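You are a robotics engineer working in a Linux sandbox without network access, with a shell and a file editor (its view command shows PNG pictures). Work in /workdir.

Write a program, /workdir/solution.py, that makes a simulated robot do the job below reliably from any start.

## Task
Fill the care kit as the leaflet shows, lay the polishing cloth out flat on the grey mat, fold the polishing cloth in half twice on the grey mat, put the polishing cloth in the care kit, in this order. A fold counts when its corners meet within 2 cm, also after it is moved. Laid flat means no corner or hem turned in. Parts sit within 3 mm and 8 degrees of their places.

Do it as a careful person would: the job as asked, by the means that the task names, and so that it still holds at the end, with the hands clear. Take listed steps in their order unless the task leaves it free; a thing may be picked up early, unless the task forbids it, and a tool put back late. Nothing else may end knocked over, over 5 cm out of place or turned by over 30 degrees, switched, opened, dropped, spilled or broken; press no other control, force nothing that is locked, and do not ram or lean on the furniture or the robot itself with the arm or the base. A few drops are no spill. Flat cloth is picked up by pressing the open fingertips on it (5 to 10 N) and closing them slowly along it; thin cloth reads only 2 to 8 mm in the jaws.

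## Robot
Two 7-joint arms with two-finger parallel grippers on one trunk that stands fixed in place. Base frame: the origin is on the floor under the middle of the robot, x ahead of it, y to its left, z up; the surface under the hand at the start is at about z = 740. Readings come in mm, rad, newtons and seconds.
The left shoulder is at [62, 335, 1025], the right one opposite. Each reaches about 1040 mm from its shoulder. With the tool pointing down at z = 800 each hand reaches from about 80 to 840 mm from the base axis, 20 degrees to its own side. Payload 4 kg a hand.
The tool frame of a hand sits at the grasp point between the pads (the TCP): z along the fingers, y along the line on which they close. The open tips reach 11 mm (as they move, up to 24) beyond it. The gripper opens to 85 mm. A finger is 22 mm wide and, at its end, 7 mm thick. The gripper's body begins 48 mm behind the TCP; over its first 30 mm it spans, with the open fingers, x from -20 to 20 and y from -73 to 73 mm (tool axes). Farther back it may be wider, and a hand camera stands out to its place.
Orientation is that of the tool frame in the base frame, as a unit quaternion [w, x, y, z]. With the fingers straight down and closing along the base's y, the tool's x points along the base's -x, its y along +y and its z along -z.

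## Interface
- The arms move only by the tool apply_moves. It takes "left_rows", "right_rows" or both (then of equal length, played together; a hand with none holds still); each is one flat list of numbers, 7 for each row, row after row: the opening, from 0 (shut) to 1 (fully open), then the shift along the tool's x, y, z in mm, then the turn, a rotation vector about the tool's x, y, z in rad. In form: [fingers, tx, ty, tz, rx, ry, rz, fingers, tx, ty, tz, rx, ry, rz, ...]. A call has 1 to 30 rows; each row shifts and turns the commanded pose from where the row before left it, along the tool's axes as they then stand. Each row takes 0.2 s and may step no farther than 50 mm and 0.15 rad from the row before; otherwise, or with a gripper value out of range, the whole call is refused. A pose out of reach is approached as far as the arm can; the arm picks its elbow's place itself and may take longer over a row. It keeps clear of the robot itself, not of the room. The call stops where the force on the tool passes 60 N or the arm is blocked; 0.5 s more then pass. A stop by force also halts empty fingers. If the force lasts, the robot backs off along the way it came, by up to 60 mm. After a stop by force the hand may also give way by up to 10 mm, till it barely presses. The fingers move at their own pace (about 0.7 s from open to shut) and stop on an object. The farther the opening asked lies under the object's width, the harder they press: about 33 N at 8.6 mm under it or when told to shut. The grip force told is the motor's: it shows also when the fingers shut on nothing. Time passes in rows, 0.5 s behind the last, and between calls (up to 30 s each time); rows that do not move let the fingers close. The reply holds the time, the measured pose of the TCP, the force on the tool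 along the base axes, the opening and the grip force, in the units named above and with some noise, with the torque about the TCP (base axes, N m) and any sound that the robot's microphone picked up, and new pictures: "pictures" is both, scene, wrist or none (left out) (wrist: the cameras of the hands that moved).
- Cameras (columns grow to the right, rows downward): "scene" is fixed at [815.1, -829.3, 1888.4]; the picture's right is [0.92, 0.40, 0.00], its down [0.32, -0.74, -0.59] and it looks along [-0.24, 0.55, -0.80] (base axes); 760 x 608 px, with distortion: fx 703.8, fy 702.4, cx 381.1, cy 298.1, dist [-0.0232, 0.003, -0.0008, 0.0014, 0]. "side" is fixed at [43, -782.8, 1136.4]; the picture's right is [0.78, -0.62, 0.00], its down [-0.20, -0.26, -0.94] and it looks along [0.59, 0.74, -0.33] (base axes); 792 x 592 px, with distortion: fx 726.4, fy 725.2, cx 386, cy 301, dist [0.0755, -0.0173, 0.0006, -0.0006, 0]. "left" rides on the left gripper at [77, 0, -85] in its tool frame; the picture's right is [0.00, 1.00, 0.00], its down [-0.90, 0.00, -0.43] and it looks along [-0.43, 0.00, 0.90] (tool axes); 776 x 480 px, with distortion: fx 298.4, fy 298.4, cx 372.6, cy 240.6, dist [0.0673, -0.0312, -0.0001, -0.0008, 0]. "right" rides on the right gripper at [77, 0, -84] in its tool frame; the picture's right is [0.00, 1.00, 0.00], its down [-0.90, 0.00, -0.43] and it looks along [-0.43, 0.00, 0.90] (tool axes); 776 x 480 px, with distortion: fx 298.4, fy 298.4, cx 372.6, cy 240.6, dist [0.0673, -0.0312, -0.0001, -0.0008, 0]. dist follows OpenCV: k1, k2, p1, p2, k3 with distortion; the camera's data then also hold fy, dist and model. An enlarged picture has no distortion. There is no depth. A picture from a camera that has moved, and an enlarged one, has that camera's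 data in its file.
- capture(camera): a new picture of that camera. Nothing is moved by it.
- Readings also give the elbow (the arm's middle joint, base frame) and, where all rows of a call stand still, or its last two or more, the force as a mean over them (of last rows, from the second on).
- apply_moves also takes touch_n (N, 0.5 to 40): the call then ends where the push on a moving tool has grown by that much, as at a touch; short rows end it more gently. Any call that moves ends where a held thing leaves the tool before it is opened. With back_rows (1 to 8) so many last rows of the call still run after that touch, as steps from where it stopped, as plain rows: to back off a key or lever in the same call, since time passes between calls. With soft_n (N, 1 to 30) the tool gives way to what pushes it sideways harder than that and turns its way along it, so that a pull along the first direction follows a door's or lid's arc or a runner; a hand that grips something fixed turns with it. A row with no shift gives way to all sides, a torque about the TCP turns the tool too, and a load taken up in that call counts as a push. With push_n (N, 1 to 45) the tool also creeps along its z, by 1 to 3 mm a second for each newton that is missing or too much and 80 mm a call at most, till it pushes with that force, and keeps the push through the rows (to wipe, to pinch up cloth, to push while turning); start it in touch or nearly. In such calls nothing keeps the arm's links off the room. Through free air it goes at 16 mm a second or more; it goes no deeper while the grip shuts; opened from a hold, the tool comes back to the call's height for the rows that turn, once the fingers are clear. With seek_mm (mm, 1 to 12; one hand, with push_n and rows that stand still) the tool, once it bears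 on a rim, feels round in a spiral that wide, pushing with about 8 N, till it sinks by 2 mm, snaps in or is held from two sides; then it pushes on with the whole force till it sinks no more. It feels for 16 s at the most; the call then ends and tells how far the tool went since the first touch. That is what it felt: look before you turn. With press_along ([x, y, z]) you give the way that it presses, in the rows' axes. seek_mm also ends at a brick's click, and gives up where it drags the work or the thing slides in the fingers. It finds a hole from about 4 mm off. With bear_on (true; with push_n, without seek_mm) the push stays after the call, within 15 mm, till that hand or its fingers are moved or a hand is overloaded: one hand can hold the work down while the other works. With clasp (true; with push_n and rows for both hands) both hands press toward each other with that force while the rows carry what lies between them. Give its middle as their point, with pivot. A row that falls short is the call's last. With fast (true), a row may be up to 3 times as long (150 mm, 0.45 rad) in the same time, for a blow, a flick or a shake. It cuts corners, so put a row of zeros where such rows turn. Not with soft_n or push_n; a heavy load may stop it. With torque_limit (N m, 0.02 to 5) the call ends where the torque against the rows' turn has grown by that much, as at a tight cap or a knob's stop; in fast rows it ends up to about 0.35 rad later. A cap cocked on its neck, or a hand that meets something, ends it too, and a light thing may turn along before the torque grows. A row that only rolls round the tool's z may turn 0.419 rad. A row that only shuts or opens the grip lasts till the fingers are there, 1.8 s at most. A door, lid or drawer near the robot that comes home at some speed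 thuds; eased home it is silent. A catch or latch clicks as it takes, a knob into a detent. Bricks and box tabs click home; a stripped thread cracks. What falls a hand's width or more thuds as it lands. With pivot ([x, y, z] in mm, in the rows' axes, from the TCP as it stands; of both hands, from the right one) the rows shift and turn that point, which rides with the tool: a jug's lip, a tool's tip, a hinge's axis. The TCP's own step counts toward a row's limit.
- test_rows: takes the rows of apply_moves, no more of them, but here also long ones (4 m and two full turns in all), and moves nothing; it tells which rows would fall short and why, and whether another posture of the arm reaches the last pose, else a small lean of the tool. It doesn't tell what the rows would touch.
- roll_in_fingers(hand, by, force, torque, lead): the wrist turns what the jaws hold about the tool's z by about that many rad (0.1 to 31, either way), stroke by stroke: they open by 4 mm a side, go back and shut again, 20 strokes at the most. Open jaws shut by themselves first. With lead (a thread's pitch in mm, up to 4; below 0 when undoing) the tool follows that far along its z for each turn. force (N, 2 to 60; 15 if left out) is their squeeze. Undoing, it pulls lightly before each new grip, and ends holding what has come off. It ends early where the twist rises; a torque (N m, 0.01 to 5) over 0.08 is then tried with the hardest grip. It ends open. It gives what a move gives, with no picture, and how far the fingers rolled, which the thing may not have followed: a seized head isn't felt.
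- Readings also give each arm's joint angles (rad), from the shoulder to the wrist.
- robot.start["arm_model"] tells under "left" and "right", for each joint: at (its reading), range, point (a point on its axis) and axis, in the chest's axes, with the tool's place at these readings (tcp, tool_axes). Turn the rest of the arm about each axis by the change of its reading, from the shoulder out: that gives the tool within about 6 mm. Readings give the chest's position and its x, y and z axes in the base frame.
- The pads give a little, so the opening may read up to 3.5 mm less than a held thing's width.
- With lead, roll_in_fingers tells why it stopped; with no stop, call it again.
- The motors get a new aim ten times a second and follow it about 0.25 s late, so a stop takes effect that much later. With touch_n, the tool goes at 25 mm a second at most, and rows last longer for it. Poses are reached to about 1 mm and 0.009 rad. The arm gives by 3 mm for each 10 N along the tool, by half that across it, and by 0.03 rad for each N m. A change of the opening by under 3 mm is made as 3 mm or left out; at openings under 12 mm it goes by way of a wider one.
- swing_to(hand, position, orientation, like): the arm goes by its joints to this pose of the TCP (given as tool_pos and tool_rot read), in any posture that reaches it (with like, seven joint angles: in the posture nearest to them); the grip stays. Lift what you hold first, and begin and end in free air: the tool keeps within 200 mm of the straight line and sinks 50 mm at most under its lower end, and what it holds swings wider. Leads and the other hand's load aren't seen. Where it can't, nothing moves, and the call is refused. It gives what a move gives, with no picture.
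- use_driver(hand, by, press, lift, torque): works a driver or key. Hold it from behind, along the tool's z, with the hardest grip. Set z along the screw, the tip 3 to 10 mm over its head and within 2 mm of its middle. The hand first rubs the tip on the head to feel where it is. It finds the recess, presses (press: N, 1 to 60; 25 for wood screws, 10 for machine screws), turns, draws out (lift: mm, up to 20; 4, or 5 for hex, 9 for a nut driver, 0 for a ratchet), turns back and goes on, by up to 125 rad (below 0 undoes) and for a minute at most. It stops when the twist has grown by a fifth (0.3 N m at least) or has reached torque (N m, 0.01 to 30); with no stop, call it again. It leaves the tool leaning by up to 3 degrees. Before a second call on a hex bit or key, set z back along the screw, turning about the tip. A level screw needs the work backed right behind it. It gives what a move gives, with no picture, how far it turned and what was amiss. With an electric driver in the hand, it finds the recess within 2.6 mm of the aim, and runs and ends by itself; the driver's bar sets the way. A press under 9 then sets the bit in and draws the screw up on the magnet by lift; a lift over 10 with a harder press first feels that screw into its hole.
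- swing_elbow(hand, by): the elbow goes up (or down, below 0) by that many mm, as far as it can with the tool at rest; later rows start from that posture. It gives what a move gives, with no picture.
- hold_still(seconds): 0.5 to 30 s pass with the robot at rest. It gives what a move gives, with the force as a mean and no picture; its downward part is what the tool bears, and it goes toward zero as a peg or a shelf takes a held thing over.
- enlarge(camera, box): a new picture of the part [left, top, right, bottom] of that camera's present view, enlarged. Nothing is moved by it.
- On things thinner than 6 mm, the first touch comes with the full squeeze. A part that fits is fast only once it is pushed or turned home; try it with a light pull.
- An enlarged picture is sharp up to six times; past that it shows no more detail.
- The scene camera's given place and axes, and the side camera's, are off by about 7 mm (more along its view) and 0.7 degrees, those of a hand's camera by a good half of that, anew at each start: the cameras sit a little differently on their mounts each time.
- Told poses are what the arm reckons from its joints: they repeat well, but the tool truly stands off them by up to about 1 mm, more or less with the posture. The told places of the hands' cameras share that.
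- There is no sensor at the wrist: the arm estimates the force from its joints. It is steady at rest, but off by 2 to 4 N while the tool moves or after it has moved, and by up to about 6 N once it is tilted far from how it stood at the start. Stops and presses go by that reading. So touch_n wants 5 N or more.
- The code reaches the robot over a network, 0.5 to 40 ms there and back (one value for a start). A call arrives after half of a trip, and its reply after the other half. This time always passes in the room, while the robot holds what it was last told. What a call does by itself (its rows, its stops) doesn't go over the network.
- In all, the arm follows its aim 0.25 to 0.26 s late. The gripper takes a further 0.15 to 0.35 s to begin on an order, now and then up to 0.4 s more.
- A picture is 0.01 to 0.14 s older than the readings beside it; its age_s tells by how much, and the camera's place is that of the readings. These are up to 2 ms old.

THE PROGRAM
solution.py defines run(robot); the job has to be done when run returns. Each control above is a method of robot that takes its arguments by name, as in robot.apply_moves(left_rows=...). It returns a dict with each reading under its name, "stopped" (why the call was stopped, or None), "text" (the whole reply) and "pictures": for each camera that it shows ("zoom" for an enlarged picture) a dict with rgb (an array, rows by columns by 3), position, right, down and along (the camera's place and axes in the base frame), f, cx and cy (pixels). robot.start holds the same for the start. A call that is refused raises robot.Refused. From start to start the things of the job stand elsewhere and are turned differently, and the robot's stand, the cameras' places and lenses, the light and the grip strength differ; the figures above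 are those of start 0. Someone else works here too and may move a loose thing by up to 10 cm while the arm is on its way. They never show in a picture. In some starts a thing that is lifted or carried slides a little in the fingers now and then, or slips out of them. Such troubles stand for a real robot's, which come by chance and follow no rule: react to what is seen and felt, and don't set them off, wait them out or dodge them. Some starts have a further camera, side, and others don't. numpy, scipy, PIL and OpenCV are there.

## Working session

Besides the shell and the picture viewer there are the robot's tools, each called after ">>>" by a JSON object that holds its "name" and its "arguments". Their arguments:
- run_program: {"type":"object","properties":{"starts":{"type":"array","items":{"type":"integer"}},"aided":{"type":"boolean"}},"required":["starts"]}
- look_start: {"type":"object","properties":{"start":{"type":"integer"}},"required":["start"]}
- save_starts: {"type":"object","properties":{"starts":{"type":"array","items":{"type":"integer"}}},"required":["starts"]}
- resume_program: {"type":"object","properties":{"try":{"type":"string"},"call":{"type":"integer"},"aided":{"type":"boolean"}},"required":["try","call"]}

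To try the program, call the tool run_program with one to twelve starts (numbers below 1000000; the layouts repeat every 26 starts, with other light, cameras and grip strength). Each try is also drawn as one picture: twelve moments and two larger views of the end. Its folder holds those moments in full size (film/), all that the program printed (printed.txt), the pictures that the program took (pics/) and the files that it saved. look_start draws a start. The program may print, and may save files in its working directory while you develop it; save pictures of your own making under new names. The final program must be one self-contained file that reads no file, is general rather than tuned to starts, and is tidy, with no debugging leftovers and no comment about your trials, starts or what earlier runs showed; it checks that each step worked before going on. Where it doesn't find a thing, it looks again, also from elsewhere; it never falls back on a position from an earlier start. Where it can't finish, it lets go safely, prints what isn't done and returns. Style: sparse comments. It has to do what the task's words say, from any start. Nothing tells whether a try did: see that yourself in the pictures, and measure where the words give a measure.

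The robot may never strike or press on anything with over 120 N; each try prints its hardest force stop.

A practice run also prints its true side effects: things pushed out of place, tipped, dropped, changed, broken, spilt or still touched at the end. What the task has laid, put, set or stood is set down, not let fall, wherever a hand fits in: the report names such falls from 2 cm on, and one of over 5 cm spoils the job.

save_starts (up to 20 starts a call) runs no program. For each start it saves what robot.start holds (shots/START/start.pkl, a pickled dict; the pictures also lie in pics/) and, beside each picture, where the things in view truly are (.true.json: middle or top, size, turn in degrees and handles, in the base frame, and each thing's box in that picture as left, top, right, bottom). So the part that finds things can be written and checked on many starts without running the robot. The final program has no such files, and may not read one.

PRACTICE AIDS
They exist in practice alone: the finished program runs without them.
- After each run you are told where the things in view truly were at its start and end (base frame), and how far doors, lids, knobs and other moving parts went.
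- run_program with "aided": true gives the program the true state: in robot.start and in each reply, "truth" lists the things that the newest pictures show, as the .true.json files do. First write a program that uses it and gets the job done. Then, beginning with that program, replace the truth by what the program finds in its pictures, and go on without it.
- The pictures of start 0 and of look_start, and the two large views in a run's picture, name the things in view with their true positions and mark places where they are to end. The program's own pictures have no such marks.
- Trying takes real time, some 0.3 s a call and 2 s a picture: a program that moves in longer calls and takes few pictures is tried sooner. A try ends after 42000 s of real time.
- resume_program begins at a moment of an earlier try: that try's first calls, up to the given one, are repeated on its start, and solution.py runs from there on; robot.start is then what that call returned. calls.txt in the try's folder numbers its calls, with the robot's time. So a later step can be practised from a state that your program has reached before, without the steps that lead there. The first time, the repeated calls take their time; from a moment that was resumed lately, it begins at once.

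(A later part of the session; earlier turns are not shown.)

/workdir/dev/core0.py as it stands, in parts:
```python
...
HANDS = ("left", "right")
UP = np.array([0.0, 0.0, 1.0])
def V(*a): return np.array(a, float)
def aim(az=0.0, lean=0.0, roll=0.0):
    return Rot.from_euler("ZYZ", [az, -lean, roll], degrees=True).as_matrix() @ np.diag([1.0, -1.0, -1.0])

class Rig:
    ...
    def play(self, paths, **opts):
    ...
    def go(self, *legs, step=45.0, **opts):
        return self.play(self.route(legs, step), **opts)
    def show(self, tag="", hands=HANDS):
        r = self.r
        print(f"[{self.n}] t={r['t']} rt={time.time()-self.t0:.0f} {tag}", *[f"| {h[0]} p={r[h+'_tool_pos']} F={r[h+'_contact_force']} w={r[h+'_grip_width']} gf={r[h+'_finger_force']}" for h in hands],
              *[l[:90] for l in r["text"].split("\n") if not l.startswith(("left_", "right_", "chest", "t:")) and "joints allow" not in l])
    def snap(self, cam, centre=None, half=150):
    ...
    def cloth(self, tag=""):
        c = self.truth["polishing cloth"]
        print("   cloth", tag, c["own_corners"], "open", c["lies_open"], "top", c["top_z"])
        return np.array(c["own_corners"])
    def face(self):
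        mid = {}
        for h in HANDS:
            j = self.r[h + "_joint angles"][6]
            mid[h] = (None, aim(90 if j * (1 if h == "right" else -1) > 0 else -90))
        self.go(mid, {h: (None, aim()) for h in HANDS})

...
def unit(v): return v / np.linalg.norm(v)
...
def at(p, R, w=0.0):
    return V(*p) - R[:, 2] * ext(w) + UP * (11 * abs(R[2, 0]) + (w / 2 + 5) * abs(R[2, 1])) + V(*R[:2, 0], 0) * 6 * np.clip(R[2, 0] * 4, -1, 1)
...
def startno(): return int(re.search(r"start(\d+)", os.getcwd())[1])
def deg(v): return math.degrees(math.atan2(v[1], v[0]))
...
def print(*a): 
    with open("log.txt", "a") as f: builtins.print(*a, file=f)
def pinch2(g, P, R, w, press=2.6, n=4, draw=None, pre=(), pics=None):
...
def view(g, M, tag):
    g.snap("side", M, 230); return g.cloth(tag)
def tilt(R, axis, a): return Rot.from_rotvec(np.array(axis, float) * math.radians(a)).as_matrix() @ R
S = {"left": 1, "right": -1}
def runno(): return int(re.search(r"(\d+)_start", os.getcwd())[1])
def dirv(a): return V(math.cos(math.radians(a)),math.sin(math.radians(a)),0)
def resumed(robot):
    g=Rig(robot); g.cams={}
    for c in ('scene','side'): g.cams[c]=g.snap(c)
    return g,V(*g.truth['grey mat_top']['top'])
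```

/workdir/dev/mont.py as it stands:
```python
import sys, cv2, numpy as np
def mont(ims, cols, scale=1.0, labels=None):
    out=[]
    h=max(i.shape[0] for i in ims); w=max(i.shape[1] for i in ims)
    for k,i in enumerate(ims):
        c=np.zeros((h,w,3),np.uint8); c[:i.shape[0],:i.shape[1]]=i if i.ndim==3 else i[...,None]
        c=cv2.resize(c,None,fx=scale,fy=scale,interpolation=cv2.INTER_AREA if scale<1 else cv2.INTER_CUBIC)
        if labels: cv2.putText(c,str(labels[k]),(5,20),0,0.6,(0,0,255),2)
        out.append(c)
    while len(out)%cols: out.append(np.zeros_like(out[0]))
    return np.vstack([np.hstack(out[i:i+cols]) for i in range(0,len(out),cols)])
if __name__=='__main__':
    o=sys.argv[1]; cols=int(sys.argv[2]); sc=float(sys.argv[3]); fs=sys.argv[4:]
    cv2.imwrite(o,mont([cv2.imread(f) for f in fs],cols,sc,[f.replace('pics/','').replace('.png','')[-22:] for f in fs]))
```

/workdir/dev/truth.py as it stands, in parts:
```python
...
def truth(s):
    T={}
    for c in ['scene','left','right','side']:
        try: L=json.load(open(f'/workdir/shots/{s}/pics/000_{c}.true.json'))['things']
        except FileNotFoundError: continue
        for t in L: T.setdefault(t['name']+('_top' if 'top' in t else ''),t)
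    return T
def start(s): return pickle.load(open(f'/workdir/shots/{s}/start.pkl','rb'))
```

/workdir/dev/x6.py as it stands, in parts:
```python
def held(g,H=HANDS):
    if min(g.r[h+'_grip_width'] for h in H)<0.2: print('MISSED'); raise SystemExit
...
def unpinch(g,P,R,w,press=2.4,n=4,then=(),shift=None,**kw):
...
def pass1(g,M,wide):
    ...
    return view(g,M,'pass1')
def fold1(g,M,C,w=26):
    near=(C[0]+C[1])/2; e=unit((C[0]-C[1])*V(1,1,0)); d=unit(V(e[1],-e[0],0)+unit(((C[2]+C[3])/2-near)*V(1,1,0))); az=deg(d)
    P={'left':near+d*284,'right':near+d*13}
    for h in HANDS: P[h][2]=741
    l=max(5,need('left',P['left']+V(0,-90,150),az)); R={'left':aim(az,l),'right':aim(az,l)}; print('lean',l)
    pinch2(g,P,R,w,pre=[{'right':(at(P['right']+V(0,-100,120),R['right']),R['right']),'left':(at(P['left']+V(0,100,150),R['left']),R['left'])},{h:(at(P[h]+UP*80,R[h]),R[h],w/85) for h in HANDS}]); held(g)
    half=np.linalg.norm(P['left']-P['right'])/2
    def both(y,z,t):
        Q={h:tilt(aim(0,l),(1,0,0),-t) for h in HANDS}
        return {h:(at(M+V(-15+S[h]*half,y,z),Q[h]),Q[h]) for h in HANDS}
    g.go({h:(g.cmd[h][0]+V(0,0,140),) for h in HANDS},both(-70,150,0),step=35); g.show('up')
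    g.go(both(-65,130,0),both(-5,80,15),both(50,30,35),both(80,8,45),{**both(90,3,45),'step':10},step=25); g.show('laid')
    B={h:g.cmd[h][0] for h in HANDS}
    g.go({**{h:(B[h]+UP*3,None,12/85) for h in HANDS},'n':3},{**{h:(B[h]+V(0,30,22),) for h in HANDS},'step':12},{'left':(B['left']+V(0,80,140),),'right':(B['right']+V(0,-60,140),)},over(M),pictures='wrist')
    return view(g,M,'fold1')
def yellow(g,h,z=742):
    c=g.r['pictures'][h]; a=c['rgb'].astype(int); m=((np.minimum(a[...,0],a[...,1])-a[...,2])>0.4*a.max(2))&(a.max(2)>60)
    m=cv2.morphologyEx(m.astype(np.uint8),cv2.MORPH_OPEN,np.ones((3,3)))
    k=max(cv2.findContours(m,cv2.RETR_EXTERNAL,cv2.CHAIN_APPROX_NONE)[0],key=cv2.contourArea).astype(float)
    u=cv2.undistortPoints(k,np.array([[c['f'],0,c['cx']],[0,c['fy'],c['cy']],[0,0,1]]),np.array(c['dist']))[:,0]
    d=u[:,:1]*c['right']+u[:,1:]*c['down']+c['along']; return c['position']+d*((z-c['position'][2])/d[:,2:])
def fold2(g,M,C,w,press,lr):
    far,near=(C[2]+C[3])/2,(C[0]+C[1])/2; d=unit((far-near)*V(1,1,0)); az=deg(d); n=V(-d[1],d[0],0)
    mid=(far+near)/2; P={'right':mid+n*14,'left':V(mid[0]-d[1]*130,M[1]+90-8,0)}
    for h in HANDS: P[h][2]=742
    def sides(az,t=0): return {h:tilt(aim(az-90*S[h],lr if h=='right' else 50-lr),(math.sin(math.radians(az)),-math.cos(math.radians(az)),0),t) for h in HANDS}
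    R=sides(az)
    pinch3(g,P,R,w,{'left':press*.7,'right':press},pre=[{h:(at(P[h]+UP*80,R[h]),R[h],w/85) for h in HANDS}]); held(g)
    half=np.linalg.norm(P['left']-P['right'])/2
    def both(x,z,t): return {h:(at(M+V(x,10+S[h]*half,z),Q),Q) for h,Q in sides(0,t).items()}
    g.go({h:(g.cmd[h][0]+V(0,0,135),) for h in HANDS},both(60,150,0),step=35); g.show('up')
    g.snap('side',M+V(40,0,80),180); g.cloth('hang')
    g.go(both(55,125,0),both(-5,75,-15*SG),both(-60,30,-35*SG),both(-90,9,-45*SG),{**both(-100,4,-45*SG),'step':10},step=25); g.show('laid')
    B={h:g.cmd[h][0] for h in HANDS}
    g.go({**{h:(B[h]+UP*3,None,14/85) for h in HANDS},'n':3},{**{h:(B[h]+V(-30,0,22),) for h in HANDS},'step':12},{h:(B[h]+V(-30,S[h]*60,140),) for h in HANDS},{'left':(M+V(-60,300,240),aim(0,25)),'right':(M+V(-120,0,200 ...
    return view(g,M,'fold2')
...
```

```bash
cd /workdir; for s in 7 33 59 85 111 137; do echo == $s; grep -v -e '^left_' -e '^right_' -e '^chest' -e '^t:' -e 'joints allow' runs/011_start$s/log.txt | sed 's/ p=\[[^]]*\]//g; s/\.0\([],]\)/\1/g; s/rt=[0-9]* //' | grep -e cloth -e pinch -e eased -e REACH -e 'out of' -e '^(' -e MISS| grep -v -e unpinched -e '0.44' | cut -c1-170 | tail -n +3; done; python3 dev/mont.py view/a.png 4 0.55 $(for s in 7 33 59 85 111 137; do ls runs/011_start$s/pics/*zoom.png | head -3; ls runs/011_start$s/pics/*left.png | sed -n '2p'; done)
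```

```text
== 7
   cloth pass1 [[426, 89, 741], [421, -207, 741], [711, -200, 741], [708, 91, 742]] open 0.96 top 750.0
[12] t=42.9 pinch | l F=[0.8, -0.9, 2.9] w=1.6 gf=32.7 | r F=[-1.2, -0.4, 6.4] w=1.6 gf=34.7
   cloth fold1 [[397, -109, 741], [397, -111, 741], [695, -99, 749], [688, -113, 741]] open 0.5 top 752.0
[18] t=64.9 pinch | r F=[-4.2, 0.1, 18.3] w=6.0 gf=4.6 | l F=[0.9, 0.7, 9.7] w=2.0 gf=41.8
[19] t=66.2 eased | r F=[-2.1, 1.2, 2.1] w=1.6 gf=41.0 | l F=[0.8, -0.2, 0.5] w=2.0 gf=42.3
   cloth hang [[610, -88, 741], [623, -109, 754], [635, -117, 756], [609, -88, 741]] open 0.1 top 903.0
[22] t=72.2 REACH | l F=[-0.1, -2.5, 0.5] w=2.0 gf=42.5 | r F=[0.2, 0.5, 1] w=1.6 gf=39.8 right hand out of reach, approached as far as the arm can: row 12 (row 12: joint
right hand out of reach, approached as far as the arm can: row 12 (row 12: joint 4 at its end (1 is at the shoulder); short by 13.0 mm and 0.052 rad)
== 33
   cloth pass1 [[428, 93, 741], [418, -202, 741], [712, -192, 742], [711, 74, 741]] open 0.93 top 753.0
[13] t=39.5 pinch | l F=[0.6, -0.2, 3] w=1.5 gf=37.0 | r F=[2.7, -1.1, 7.1] w=1.5 gf=36.5
   cloth fold1 [[390, -108, 741], [400, -111, 742], [695, -89, 743], [661, -89, 740]] open 0.5 top 755.0
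[19] t=61.5 pinch | r F=[-2.9, -0.8, 19.7] w=7.3 gf=18.1 | l F=[-3.2, -0.5, 11.8] w=6.8 gf=18.8
[20] t=62.8 eased | r F=[0.7, 1.9, 3.3] w=7.3 gf=17.4 | l F=[-1.8, -2.2, 2.5] w=6.8 gf=18.2
   cloth hang [[531, -49, 741], [603, -107, 770], [628, -119, 745], [563, -34, 741]] open 0.12 top 903.0
[23] t=69.2 REACH | l F=[1.5, -0.3, -1.3] w=2.0 gf=37.1 | r F=[0.8, 0.3, 1.8] w=6.8 gf=17.0 right hand out of reach, approached as far as the arm can: row 12 (row 12: joi
right hand out of reach, approached as far as the arm can: row 12 (row 12: joint 4 at its end (1 is at the shoulder); short by 11.0 mm and 0.052 rad)
== 59
   cloth pass1 [[426, 91, 741], [418, -203, 741], [709, -201, 742], [709, 94, 741]] open 0.96 top 747.0
[13] t=44.2 pinch | l F=[0.4, 0.5, 3.6] w=1.7 gf=43.4 | r F=[1.6, -0.3, 3.7] w=1.7 gf=44.0
   cloth fold1 [[397, -109, 741], [397, -111, 741], [695, -100, 749], [687, -115, 741]] open 0.5 top 753.0
[19] t=65.7 pinch | r F=[-3.8, -0.2, 25.4] w=4.3 gf=5.7 | l F=[0.3, 0.3, 16.2] w=1.7 gf=44.2
[20] t=67.5 eased | r F=[-0.2, 2.8, 1.9] w=1.7 gf=42.8 | l F=[0.1, -2.5, 1.5] w=1.7 gf=43.3
   cloth hang [[567, -80, 741], [611, -107, 751], [633, -115, 754], [601, -69, 740]] open 0.11 top 902.0
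[23] t=73.2 REACH | l F=[1.8, -1.8, -0.7] w=1.7 gf=43.5 | r F=[-1.7, 2.4, -0.7] w=1.7 gf=44.1 right hand out of reach, approached as far as the arm can: row 12 (row 12: j
right hand out of reach, approached as far as the arm can: row 12 (row 12: joint 4 at its end (1 is at the shoulder); short by 13.0 mm and 0.052 rad)
== 85
   cloth pass1 [[425, 90, 741], [417, -205, 741], [713, -191, 741], [707, 99, 746]] open 0.97 top 749.0
[13] t=39.8 pinch | l F=[0, 2.2, 4.6] w=8.2 gf=6.2 | r F=[-0.7, 0.1, 3.4] w=1.7 gf=23.0
   cloth fold1 [[398, -108, 741], [401, -111, 741], [699, -89, 750], [684, -98, 740]] open 0.5 top 754.0
[19] t=65.0 pinch | r F=[-0.4, 0.1, 9.3] w=7.9 gf=8.8 | l F=[0.5, 0.7, 5.9] w=2.0 gf=21.1
[20] t=66.4 eased | r F=[1.3, 0.2, 1.8] w=7.6 gf=9.0 | l F=[1.5, -0.4, 1.7] w=2.0 gf=21.4
   cloth hang [[571, -57, 741], [614, -118, 762], [640, -109, 752], [598, -87, 746]] open 0.1 top 906.0
[23] t=73.6 REACH | l F=[0.6, -1.1, -0.7] w=2.0 gf=21.3 | r F=[-0.9, 1.3, 0.3] w=7.6 gf=8.6 right hand out of reach, approached as far as the arm can: row 12 (row 12: joi
right hand out of reach, approached as far as the arm can: row 12 (row 12: joint 4 at its end (1 is at the shoulder); short by 13.0 mm and 0.052 rad)
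== 111
   cloth pass1 [[426, 89, 741], [417, -205, 741], [710, -199, 742], [712, 92, 742]] open 0.96 top 748.0
[12] t=39.1 pinch | l F=[1, 0.7, 3.4] w=1.6 gf=42.9 | r F=[2.3, 1.8, 3.9] w=1.6 gf=42.9
   cloth fold1 [[396, -107, 741], [397, -110, 741], [695, -98, 752], [689, -116, 741]] open 0.5 top 752.0
[18] t=62.3 pinch | r F=[-0.4, -1.4, 16.4] w=3.6 gf=5.5 | l F=[4.8, 2, 9.9] w=3.6 gf=9.2
[19] t=64.1 eased | r F=[0.3, 0.2, 2.8] w=1.6 gf=42.8 | l F=[4.1, 1.1, 3.3] w=2.8 gf=4.4
   cloth hang [[569, 36, 741], [630, -105, 752], [645, -118, 754], [627, -63, 741]] open 0.15 top 900.0
[23] t=72.5 REACH | l F=[3.7, 0.4, -0.9] w=13.6 gf=0.0 | r F=[-0.9, 1, 1.4] w=14.4 gf=0.0 right hand out of reach, approached as far as the arm can: row 4 (row 4: joint 4
right hand out of reach, approached as far as the arm can: row 4 (row 4: joint 4 at its end (1 is at the shoulder); short by 11.0 mm and 0.0 rad)
== 137
   cloth pass1 [[420, 89, 741], [424, -202, 741], [717, -187, 741], [711, 104, 741]] open 0.97 top 747.0
[14] t=42.9 pinch | l F=[-0.6, 0.2, 1.9] w=1.7 gf=36.8 | r F=[0.2, -2.8, 4.1] w=1.7 gf=41.0
   cloth fold1 [[400, -109, 741], [401, -110, 742], [698, -98, 753], [676, -87, 740]] open 0.49 top 753.0
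[20] t=64.0 pinch | r F=[-0.7, 1.3, 24.6] w=2.4 gf=41.3 | l F=[-1.8, -2.4, 17.6] w=2.4 gf=41.4
[21] t=65.3 eased | r F=[0.3, 2.5, 4.8] w=2.4 gf=41.4 | l F=[-1.9, -3.8, 2.9] w=2.4 gf=41.7
   cloth hang [[620, -121, 761], [622, -121, 770], [646, -131, 762], [627, -125, 765]] open 0.07 top 911.0
[25] t=73.5 REACH | l F=[-1.5, -2.2, 0.7] w=13.9 gf=0.0 | r F=[1.9, -2.3, 1.3] w=14.4 gf=0.0 right hand out of reach, approached as far as the arm can: row 4 (row 4: join
right hand out of reach, approached as far as the arm can: row 4 (row 4: joint 4 at its end (1 is at the shoulder); short by 9.0 mm and 0.0 rad)
```

View /workdir/view/a.png

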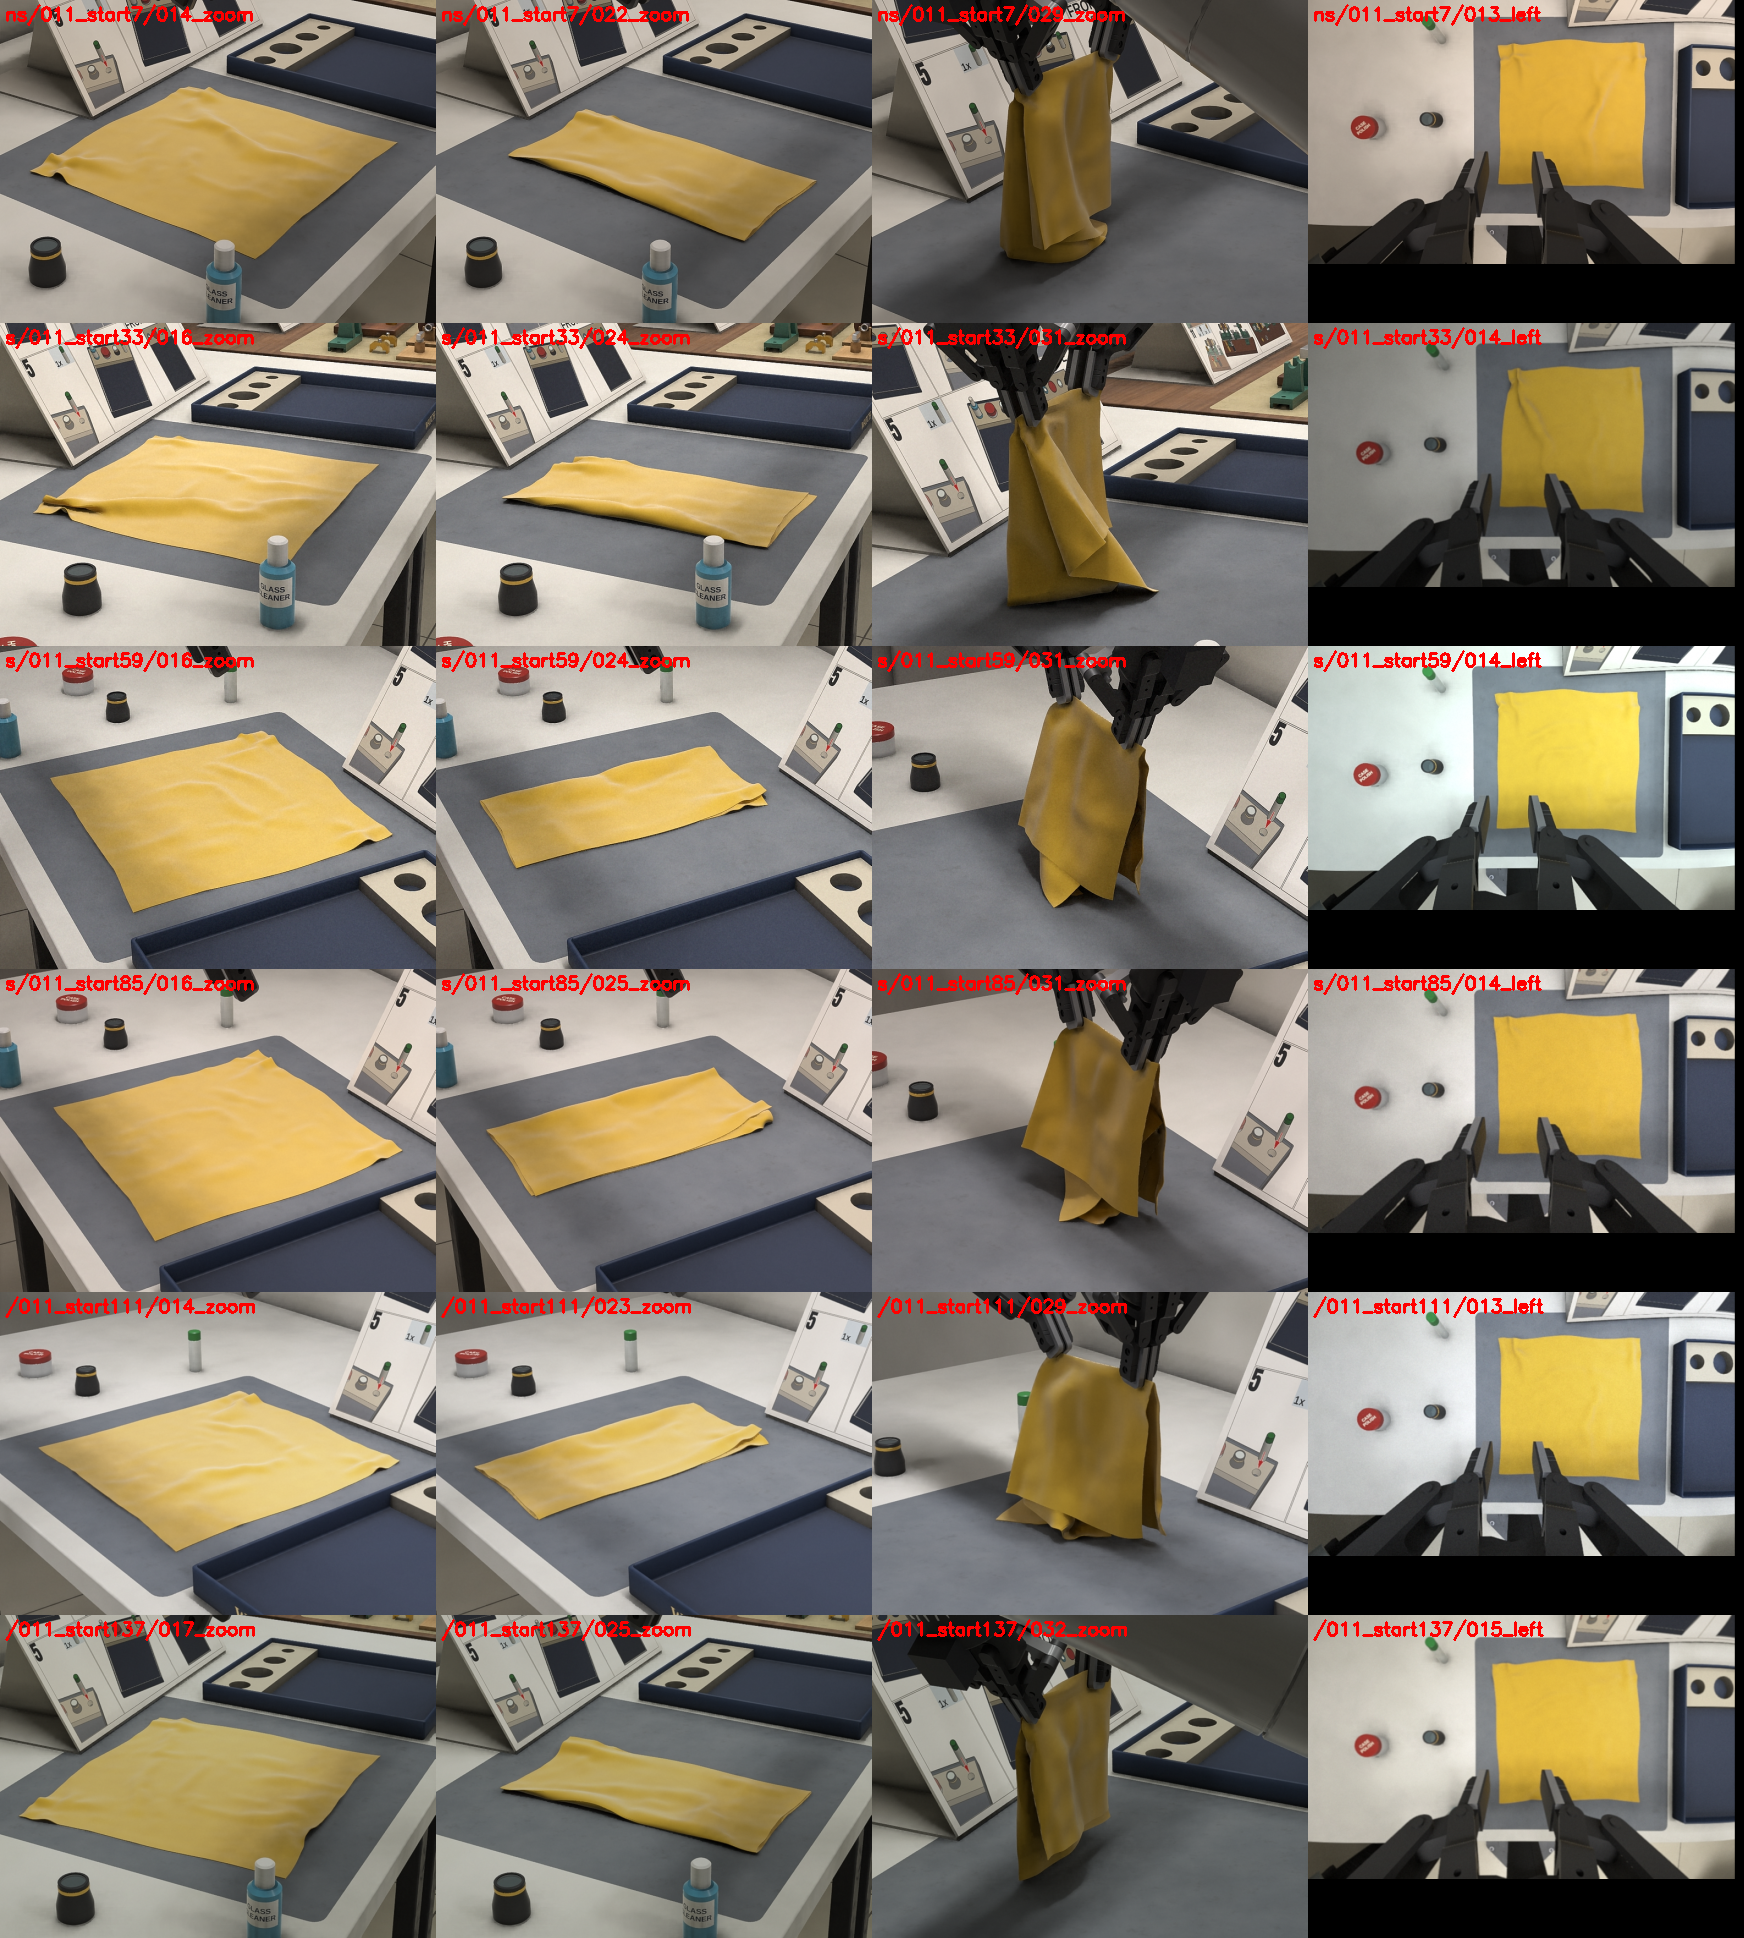

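```bash
cd /workdir; sed -n 14,19p runs/011_start59/calls.txt; cat > dev/x7.py <<'E'
def trial(g,M,w,press,lean,ws):
    h='right'; print('TRIAL',w,press); C=g.cloth()
    P=V(546,-122+15,742); R=aim(90,lean)
    g.go({'left':(M+V(-60,330,260),),h:(at(P+UP*60,R,w),R,w/85)})
    g.play({h:[(at(P+UP*z,R,w),R,w/85) for z in (30,14,5,0,-press/2,-press,-press)]}); g.show('down',[h])
    x=w
    for x1 in ws:
        g.play({h:[(at(P-UP*press,R,v),R,v/85) for v in np.linspace(x,x1,int((x-x1)/5)+1)[1:]]}); x=x1; g.show('close',[h])
        g.snap('side',P+V(0,-10,10),60); g.cloth()
    g.go({h:(at(P+UP*1.5,R,x),),'n':2},{h:(at(P+UP*1.5,R,x),),'n':1},{h:(at(P+UP*1.5,R),None,0),'n':2},{h:(at(P+UP*1.5,R),),'n':2}); g.show('shut',[h])
    g.snap('side',P+V(0,-10,10),60); g.cloth()
    g.go({h:(g.cmd[h][0]+UP*35,)},step=12); g.show('lift',[h])
    g.snap('side',P+UP*15,90); g.cloth()
def run(robot):
    g,M=resumed(robot)
    w,press,lean=[(64,3.5,8),(64,12,8)][runno()%2]
    trial(g,M,w,press,lean,(54,44,34,22))
E
cat dev/core0.py dev/x7.py > solution.py
```

```text
14 46.2 s apply_moves
15 49.4 s apply_moves
16 54.2 s apply_moves
17 54.2 s enlarge
18 57.6 s apply_moves
19 65.7 s apply_moves
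```

>>> {"name": "resume_program", "arguments": {"try": "011_start59", "call": 16, "aided": true}}

```text
start 59: the program ran to its end; ended at 78 s after 16 calls; force stops 0; side effects: ck cloth is still touched; picture: runs/012_start59/film.png
truly, at the start (base frame, mm): link tube middle [719.0, 203.0, 769.0], turned 174.0 degrees; cleaner bottle middle [400.0, 178.0, 776.0], turned 180.0 degrees; polish tin middle [541.0, 337.0, 754.0], turned -51.0 degrees; black loupe middle [557.0, 218.0, 757.0], turned 67.0 degrees; polishing cloth middle [546.0, -59.0, 748.0], its own corners [[426.0, -30.0, 741.0], [374.0, -103.0, 742.0], [635.0, -151.0, 741.0], [660.0, 88.0, 742.0]], 44% lying open; grey mat top [565.0, -60.0, 740.0], turned -90.0 degrees; care kit top [507.0, -382.0, 745.0], turned -90.0 degrees; care kit middle [545.0, -382.0, 753.0], turned -90.0 degrees; care kit leaflet middle [848.0, -254.0, 873.0], turned -87.0 degrees
truly, at the end (base frame, mm): link tube middle [719.0, 203.0, 769.0], turned 174.0 degrees; cleaner bottle middle [400.0, 178.0, 776.0], turned 180.0 degrees; polish tin middle [541.0, 337.0, 754.0], turned -51.0 degrees; black loupe middle [557.0, 218.0, 757.0], turned 67.0 degrees; polishing cloth middle [549.0, -53.0, 752.0], its own corners [[432.0, -134.0, 741.0], [441.0, -140.0, 741.0], [653.0, -130.0, 746.0], [654.0, -136.0, 741.0]], 43% lying open; grey mat top [565.0, -60.0, 740.0], turned -90.0 degrees; care kit top [507.0, -382.0, 745.0], turned -90.0 degrees; care kit middle [545.0, -382.0, 753.0], turned -90.0 degrees; care kit leaflet middle [848.0, -254.0, 873.0], turned -87.0 degrees
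```

>>> {"name": "resume_program", "arguments": {"try": "011_start59", "call": 16, "aided": true}}

```text
start 59: the program ran to its end; ended at 77 s after 17 calls; force stops 0; side effects: ck cloth is still touched; picture: runs/013_start59/film.png
truly, at the start (base frame, mm): link tube middle [719.0, 203.0, 769.0], turned 174.0 degrees; cleaner bottle middle [400.0, 178.0, 776.0], turned 180.0 degrees; polish tin middle [541.0, 337.0, 754.0], turned -51.0 degrees; black loupe middle [557.0, 218.0, 757.0], turned 67.0 degrees; polishing cloth middle [546.0, -59.0, 748.0], its own corners [[426.0, -30.0, 741.0], [374.0, -103.0, 742.0], [635.0, -151.0, 741.0], [660.0, 88.0, 742.0]], 44% lying open; grey mat top [565.0, -60.0, 740.0], turned -90.0 degrees; care kit top [507.0, -382.0, 745.0], turned -90.0 degrees; care kit middle [545.0, -382.0, 753.0], turned -90.0 degrees; care kit leaflet middle [848.0, -254.0, 873.0], turned -87.0 degrees
truly, at the end (base frame, mm): link tube middle [719.0, 203.0, 769.0], turned 174.0 degrees; cleaner bottle middle [400.0, 178.0, 776.0], turned 180.0 degrees; polish tin middle [541.0, 337.0, 754.0], turned -51.0 degrees; black loupe middle [557.0, 218.0, 757.0], turned 67.0 degrees; polishing cloth middle [549.0, -51.0, 752.0], its own corners [[435.0, -133.0, 741.0], [443.0, -140.0, 741.0], [653.0, -128.0, 747.0], [652.0, -136.0, 741.0]], 43% lying open; grey mat top [565.0, -60.0, 740.0], turned -90.0 degrees; care kit top [507.0, -382.0, 745.0], turned -90.0 degrees; care kit middle [545.0, -382.0, 753.0], turned -90.0 degrees; care kit leaflet middle [848.0, -254.0, 873.0], turned -87.0 degrees
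```

```bash
cd /workdir; cat > dev/lg.sh <<'E'
#!/bin/bash
# compact log view
for d in "$@"; do echo "== $d"; grep -v -e '^left_' -e '^right_' -e '^chest' -e '^t:' -e 'joints allow' runs/$d/log.txt | sed 's/ p=\[[^]]*\]//g; s/\.0\([],]\)/\1/g; s/rt=[0-9]* //; s/, /,/g' | cut -c1-170; done
E
chmod +x dev/lg.sh; dev/lg.sh 012_start59 013_start59; python3 dev/mont.py view/a.png 4 0.55 $(ls runs/012_start59/pics/*zoom.png runs/013_start59/pics/*zoom.png)
```

```text
== 012_start59
TRIAL 64 3.5
   cloth  [[397,-109,741],[397,-111,741],[695,-100,749],[687,-115,741]] open 0.5 top 753.0
[4] t=59.9 down | r F=[-1.1,-1.2,3.5] w=64.7 gf=1.4
[5] t=60.9 close | r F=[-1,-0.2,2.3] w=52.5 gf=0.6
   cloth  [[402,-114,741],[404,-118,741],[690,-105,749],[683,-119,741]] open 0.49 top 753.0
[7] t=62.2 close | r F=[-0.9,0.3,1.9] w=42.9 gf=0.4
   cloth  [[407,-118,741],[410,-122,741],[685,-108,749],[679,-122,741]] open 0.48 top 760.0
[9] t=63.8 close | r F=[-0.6,0.2,2.1] w=31.9 gf=0.5
   cloth  [[412,-121,741],[416,-126,741],[680,-113,749],[673,-126,741]] open 0.47 top 763.0
[11] t=65.4 close | r F=[-2,0.5,3.4] w=20.9 gf=0.9
   cloth  [[418,-125,741],[422,-129,741],[673,-118,749],[666,-130,741]] open 0.46 top 764.0
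[13] t=77.1 shut | r F=[-0.7,0.6,-0.5] w=3.5 gf=9.8
   cloth  [[422,-127,741],[430,-134,741],[667,-122,748],[666,-130,741]] open 0.46 top 768.0
[15] t=78.3 lift | r F=[0,0,-0.8] w=3.2 gf=9.0
   cloth  [[432,-134,741],[441,-140,741],[653,-130,746],[654,-136,741]] open 0.43 top 803.0
== 013_start59
TRIAL 64 12
   cloth  [[397,-109,741],[397,-111,741],[695,-100,749],[687,-115,741]] open 0.5 top 753.0
[4] t=61.2 down | r F=[-3.6,-0.8,15.7] w=65.5 gf=6.5
[5] t=62.7 close | r F=[-2.9,-1.9,17.4] w=53.9 gf=5.4
   cloth  [[406,-116,741],[407,-120,741],[692,-102,749],[684,-117,741]] open 0.49 top 755.0
[7] t=65.0 close | r F=[-3.8,-1.3,18.4] w=42.9 gf=5.1
   cloth  [[410,-119,741],[411,-122,741],[685,-106,750],[677,-121,741]] open 0.49 top 760.0
[9] t=66.5 close | r F=[-3.8,-1.3,18.1] w=32.8 gf=3.8
   cloth  [[414,-121,741],[417,-125,741],[680,-110,750],[672,-124,741]] open 0.48 top 763.0
[11] t=68.3 close | r F=[-3.5,-0.9,17.4] w=20.3 gf=3.4
   cloth  [[420,-125,741],[424,-130,741],[673,-116,749],[667,-127,741]] open 0.47 top 765.0
  resync right [-0.6 -2.4 -0.2] stopped in row 4 (right hand): the held thing left the tool; the commanded pose is now the measured one
   (left the tool,row 4 )
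[14] t=75.8 shut | r F=[-0.2,-0.1,0.8] w=3.2 gf=6.6
   cloth  [[423,-127,741],[431,-133,741],[663,-123,748],[663,-130,741]] open 0.45 top 769.0
[16] t=77.0 lift | r F=[0,-0.8,-1] w=3.2 gf=7.0
   cloth  [[435,-133,741],[443,-140,741],[653,-128,747],[652,-136,741]] open 0.43 top 803.0
```

View /workdir/view/a.png

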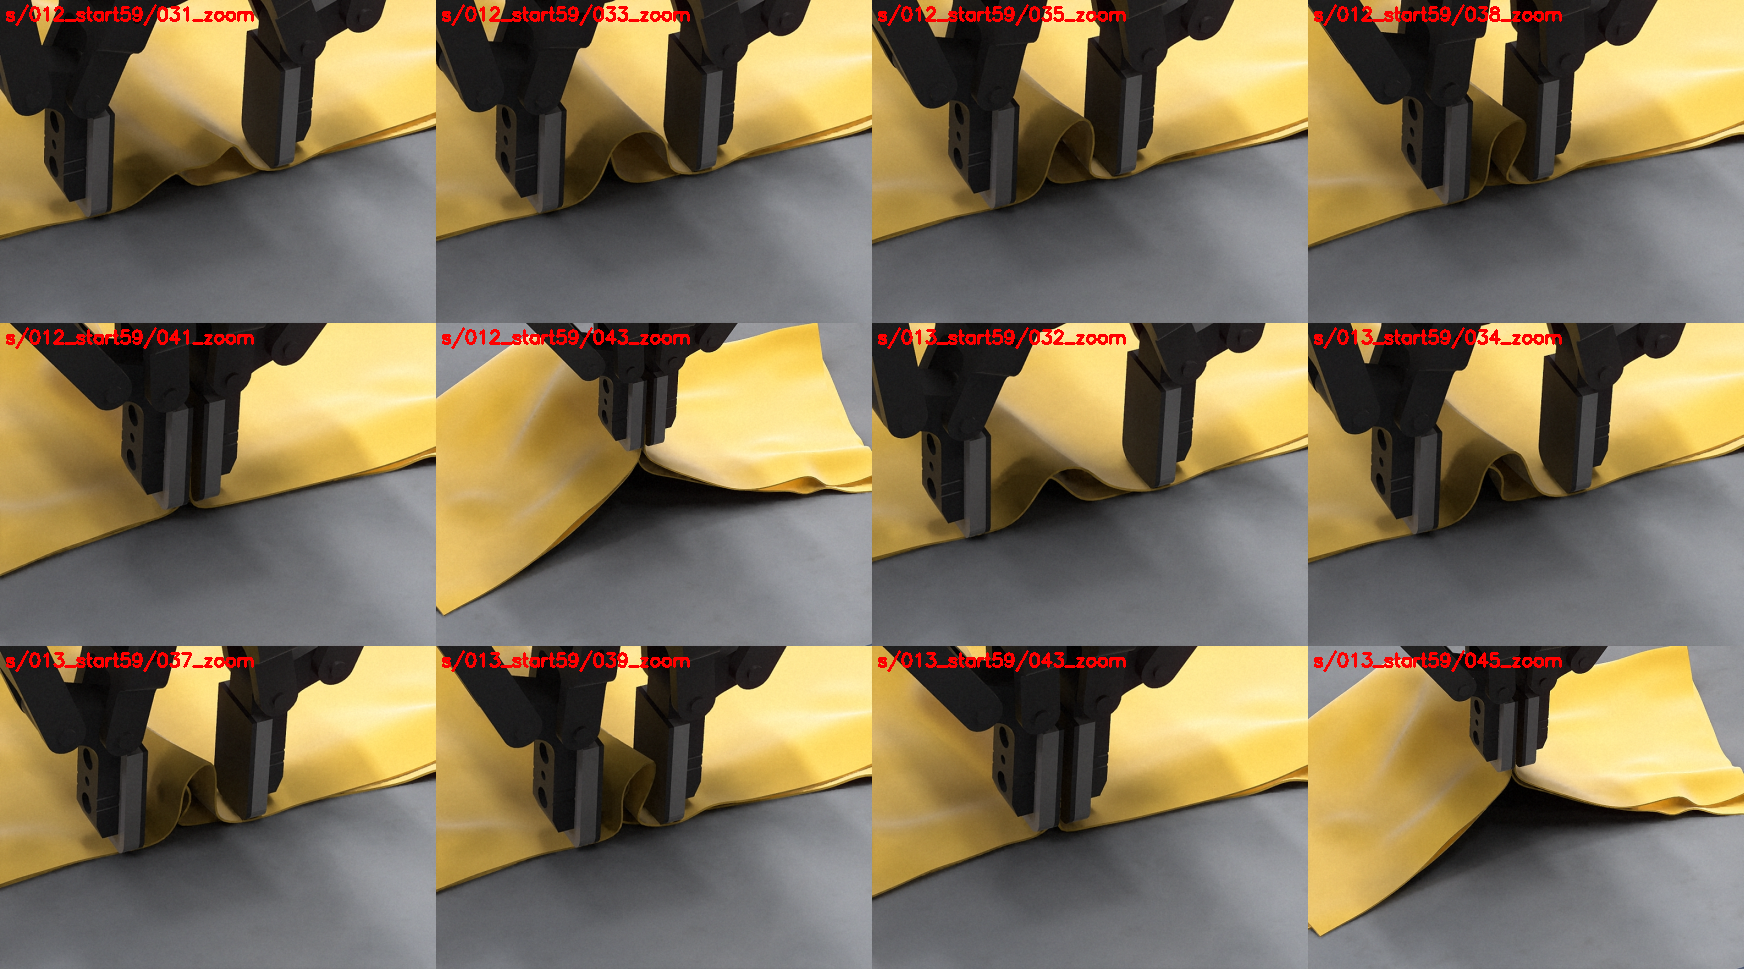

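```bash
cd /workdir; python3 - <<'E'
import sys; sys.path.insert(0,'dev')
from mont import mont
import cv2,glob
ims=[];lab=[]
for s in (7,33,59,85,111,137):
    f=sorted(glob.glob(f'runs/011_start{s}/pics/*_left.png'))[1]
    im=cv2.imread(f); g=im[60:170,325:625].astype(float); g=((g-g[50:,60:240].mean((0,1)))*2.5+g[50:,60:240].mean((0,1))).clip(0,255).astype('uint8')
    ims.append(cv2.resize(g,None,fx=2.4,fy=2.4,interpolation=cv2.INTER_CUBIC)); lab.append(str(s))
cv2.imwrite('view/b.png',mont(ims,2,1.0,lab))
E
```

```text
(no output)
```

View /workdir/view/b.png

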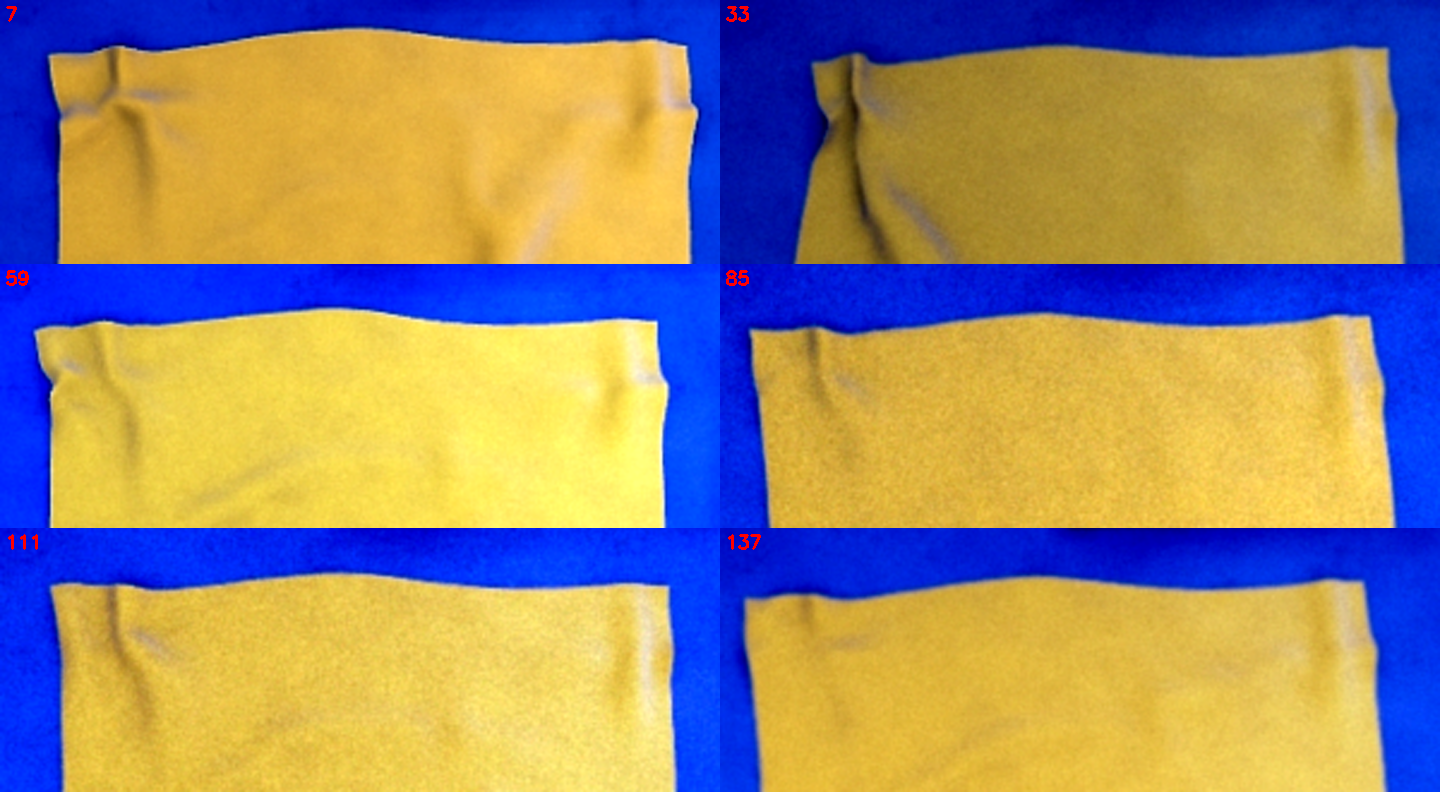

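```bash
cd /workdir; python3 - <<'E'
s=open('dev/x6.py').read()
head=s[:s.index('def fold1')]
yel=s[s.index('def yellow'):s.index('def fold2')]
new='''
def gather(g,P,R,w,press=3.5,pre=()):
    H=list(P); g.go(*pre,{h:(at(P[h]+UP*14,R[h],w),R[h],w/85) for h in H}); path={}
    for h in H:
        path[h]=[(at(P[h]+UP*z,R[h],w),R[h],w/85) for z in (5,0,-press,-press)]
        path[h]+=[(at(P[h]-UP*press,R[h],x),R[h],x/85) for x in np.linspace(w,14,int((w-14)/6)+1)[1:]]
        path[h]+=[(at(P[h]-UP*press*.5,R[h],0),R[h],0)]*2
    g.play(path); g.show('gather',H)
def fold1(g,M,C,sg,w=26):
    L,Rr=(C[0]+C[3])/2,(C[1]+C[2])/2; d=unit((L-Rr)*V(1,1,0)); az=deg(d)-90
    P={'left':L-d*12,'right':Rr+d*12}
    for h in HANDS: P[h][2]=741
    R={h:aim(az-90*S[h],10) for h in HANDS}
    pinch2(g,P,R,w,pre=[{h:(at(P[h]+UP*80,R[h]),R[h],w/85) for h in HANDS}]); held(g)
    half=np.linalg.norm(P['left']-P['right'])/2
    x1=-30 if sg<0 else 10; T=30 if sg<0 else 20
    def both(s,z,t):
        Q={h:tilt(aim(-90*S[h],10),(0,1,0),sg*t*T) for h in HANDS}
        return {h:(at(M+V(x1-sg*s,S[h]*half,z),Q[h]),Q[h]) for h in HANDS}
    g.go({h:(g.cmd[h][0]+V(0,0,140),) for h in HANDS},both(185,150,0),step=35); g.show('up')
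    g.go(both(185,145,0),both(130,112,.2),both(70,60,.6),both(15,10,1),{**both(0,3,1),'step':10},step=25); g.show('laid')
    B={h:g.cmd[h][0] for h in HANDS}
    g.go({**{h:(B[h]+UP*3,None,12/85) for h in HANDS},'n':3},{**{h:(B[h]+V(sg*22,0,24),) for h in HANDS},'step':12},{h:(B[h]+V(sg*22,S[h]*20,140),) for h in HANDS},
         {'left':(M+V(-60,330,240),aim(0,25)),'right':(M+V(-90,0,220),aim(0,25))},pictures='wrist')
    return view(g,M,'fold1')
def fold2(g,M,C,sg,w,inset):
    h='right'; L,Rr=(C[0]+C[3])/2,(C[1]+C[2])/2; d=unit((L-Rr)*V(1,1,0)); az=deg(d)-90
    P=(L+Rr)/2+dirv(az)*sg*inset; P[2]=742; R=aim(az,0)
    gather(g,{h:P},{h:R},w,pre=[{h:(at(P+UP*80,R),R,w/85)}]); held(g,[h])
    x=P[0]-M[0]; L=150-w/2
    def one(s,z,t):
        Q=tilt(aim(0,0),(1,0,0),t*50); return {h:(at(M+V(x,-70+s,z),Q),Q)}
    g.go({h:(g.cmd[h][0]+V(0,0,L+10),)},one(L+50,L+25,0),step=35); g.show('up',[h])
    g.snap('side',M+V(x,70,80),150); g.cloth('hang')
    g.go(one(L+50,L+12,0),one(L-5,L-22,.2),one(55,48,.6),one(15,10,1),{**one(0,4,1),'step':10},step=25); g.show('laid',[h])
    B=g.cmd[h][0]
    g.go({h:(B+UP*5,None,16/85),'n':3},{h:(B+V(0,-45,30),),'step':12},{h:(B+V(0,-45,140),)},{'right':(M+V(x-80,0,200),aim(0,25))},pictures='wrist')
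    return view(g,M,'fold2')
def transfer(g,M,C,mode,w,inset):
    h='right'; o=yellow(g,h,744); K=M+V(-58,-322,5); print('outline',o.min(0).round(),o.max(0).round())
    x0,x1=np.percentile(o[:,0],[3,97]); xm=(x0+x1)/2; y0=o[abs(o[:,0]-xm)<25][:,1].min()
    P=V(xm,y0+inset,744); R=aim(90,10); L=150-inset; end=K+V(0,-(L-75+8),0)
    gather(g,{h:P},{h:R},w,press=4.5,pre=[{h:(at(P+UP*80,R),R,w/85)}]); held(g,[h])
    def one(s,z,l): return {h:(at(end+V(0,s,z),aim(90,l)),aim(90,l))}
    if mode=='hang':
        g.go({h:(at(P+V(0,30,L+25),aim(90,45)),aim(90,45))},one(L+15,L+45,45),step=35); g.show('up',[h]); g.snap('side',K+V(0,60,80),180); g.cloth('hang')
        g.go(one(L+15,L+5,45),one(L-40,L-35,40),one(45,42,25),one(12,14,12),{**one(0,8,10),'step':10},step=25); g.show('laid',[h])
    else:
        g.go({h:(at(P+V(0,-40,60),R),R)},one(150,65,15),step=25); g.show('up',[h]); g.snap('side',K+V(0,100,40),180); g.cloth('hang')
        g.go(one(30,55,15),one(-5,14,10),{**one(-10,8,10),'step':10},step=25); g.show('laid',[h]); end=end+V(0,-10,0)
    unpinch(g,{h:end+UP*4},{h:R},w,press=3.5,n=7,then=[{h:(K+V(-80,0,200),aim(0,25))}],pictures='wrist'); view(g,K,'kit')
VAR=[(-1,(64,70),('low',50,16)),(1,(64,70),('hang',50,16)),(-1,(84,70),('hang',40,12)),
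     (1,(84,70),('low',40,12)),(-1,(64,55),('low',60,25)),(1,(50,70),('low',30,10))]
def run(robot):
    g=Rig(robot); g.cams=robot.start['pictures']; M=V(*g.truth['grey mat_top']['top']); v=VAR[(startno()//26)%6]; print(v)
    g.face()
    C=pass1(g,M,40)
    C=fold1(g,M,C,v[0])
    C=fold2(g,M,C,v[0],*v[1])
    transfer(g,M,C,*v[2])
'''
open('dev/x8.py','w').write(head+yel+new)
E
cat dev/core0.py dev/x8.py > solution.py; python3 - <<'E'
exec(open('/workdir/dev/core0.py').read())
import builtins
builtins.print('fold1 drag -x', tilt(aim(-90,10),(0,1,0),-30)[:,2].round(2))
builtins.print('fold2 drag -y', tilt(aim(0,0),(1,0,0),50)[:,2].round(2))
E
```

```text
fold1 drag -x [ 0.49 -0.17 -0.85]
fold2 drag -y [ 0.    0.77 -0.64]
```

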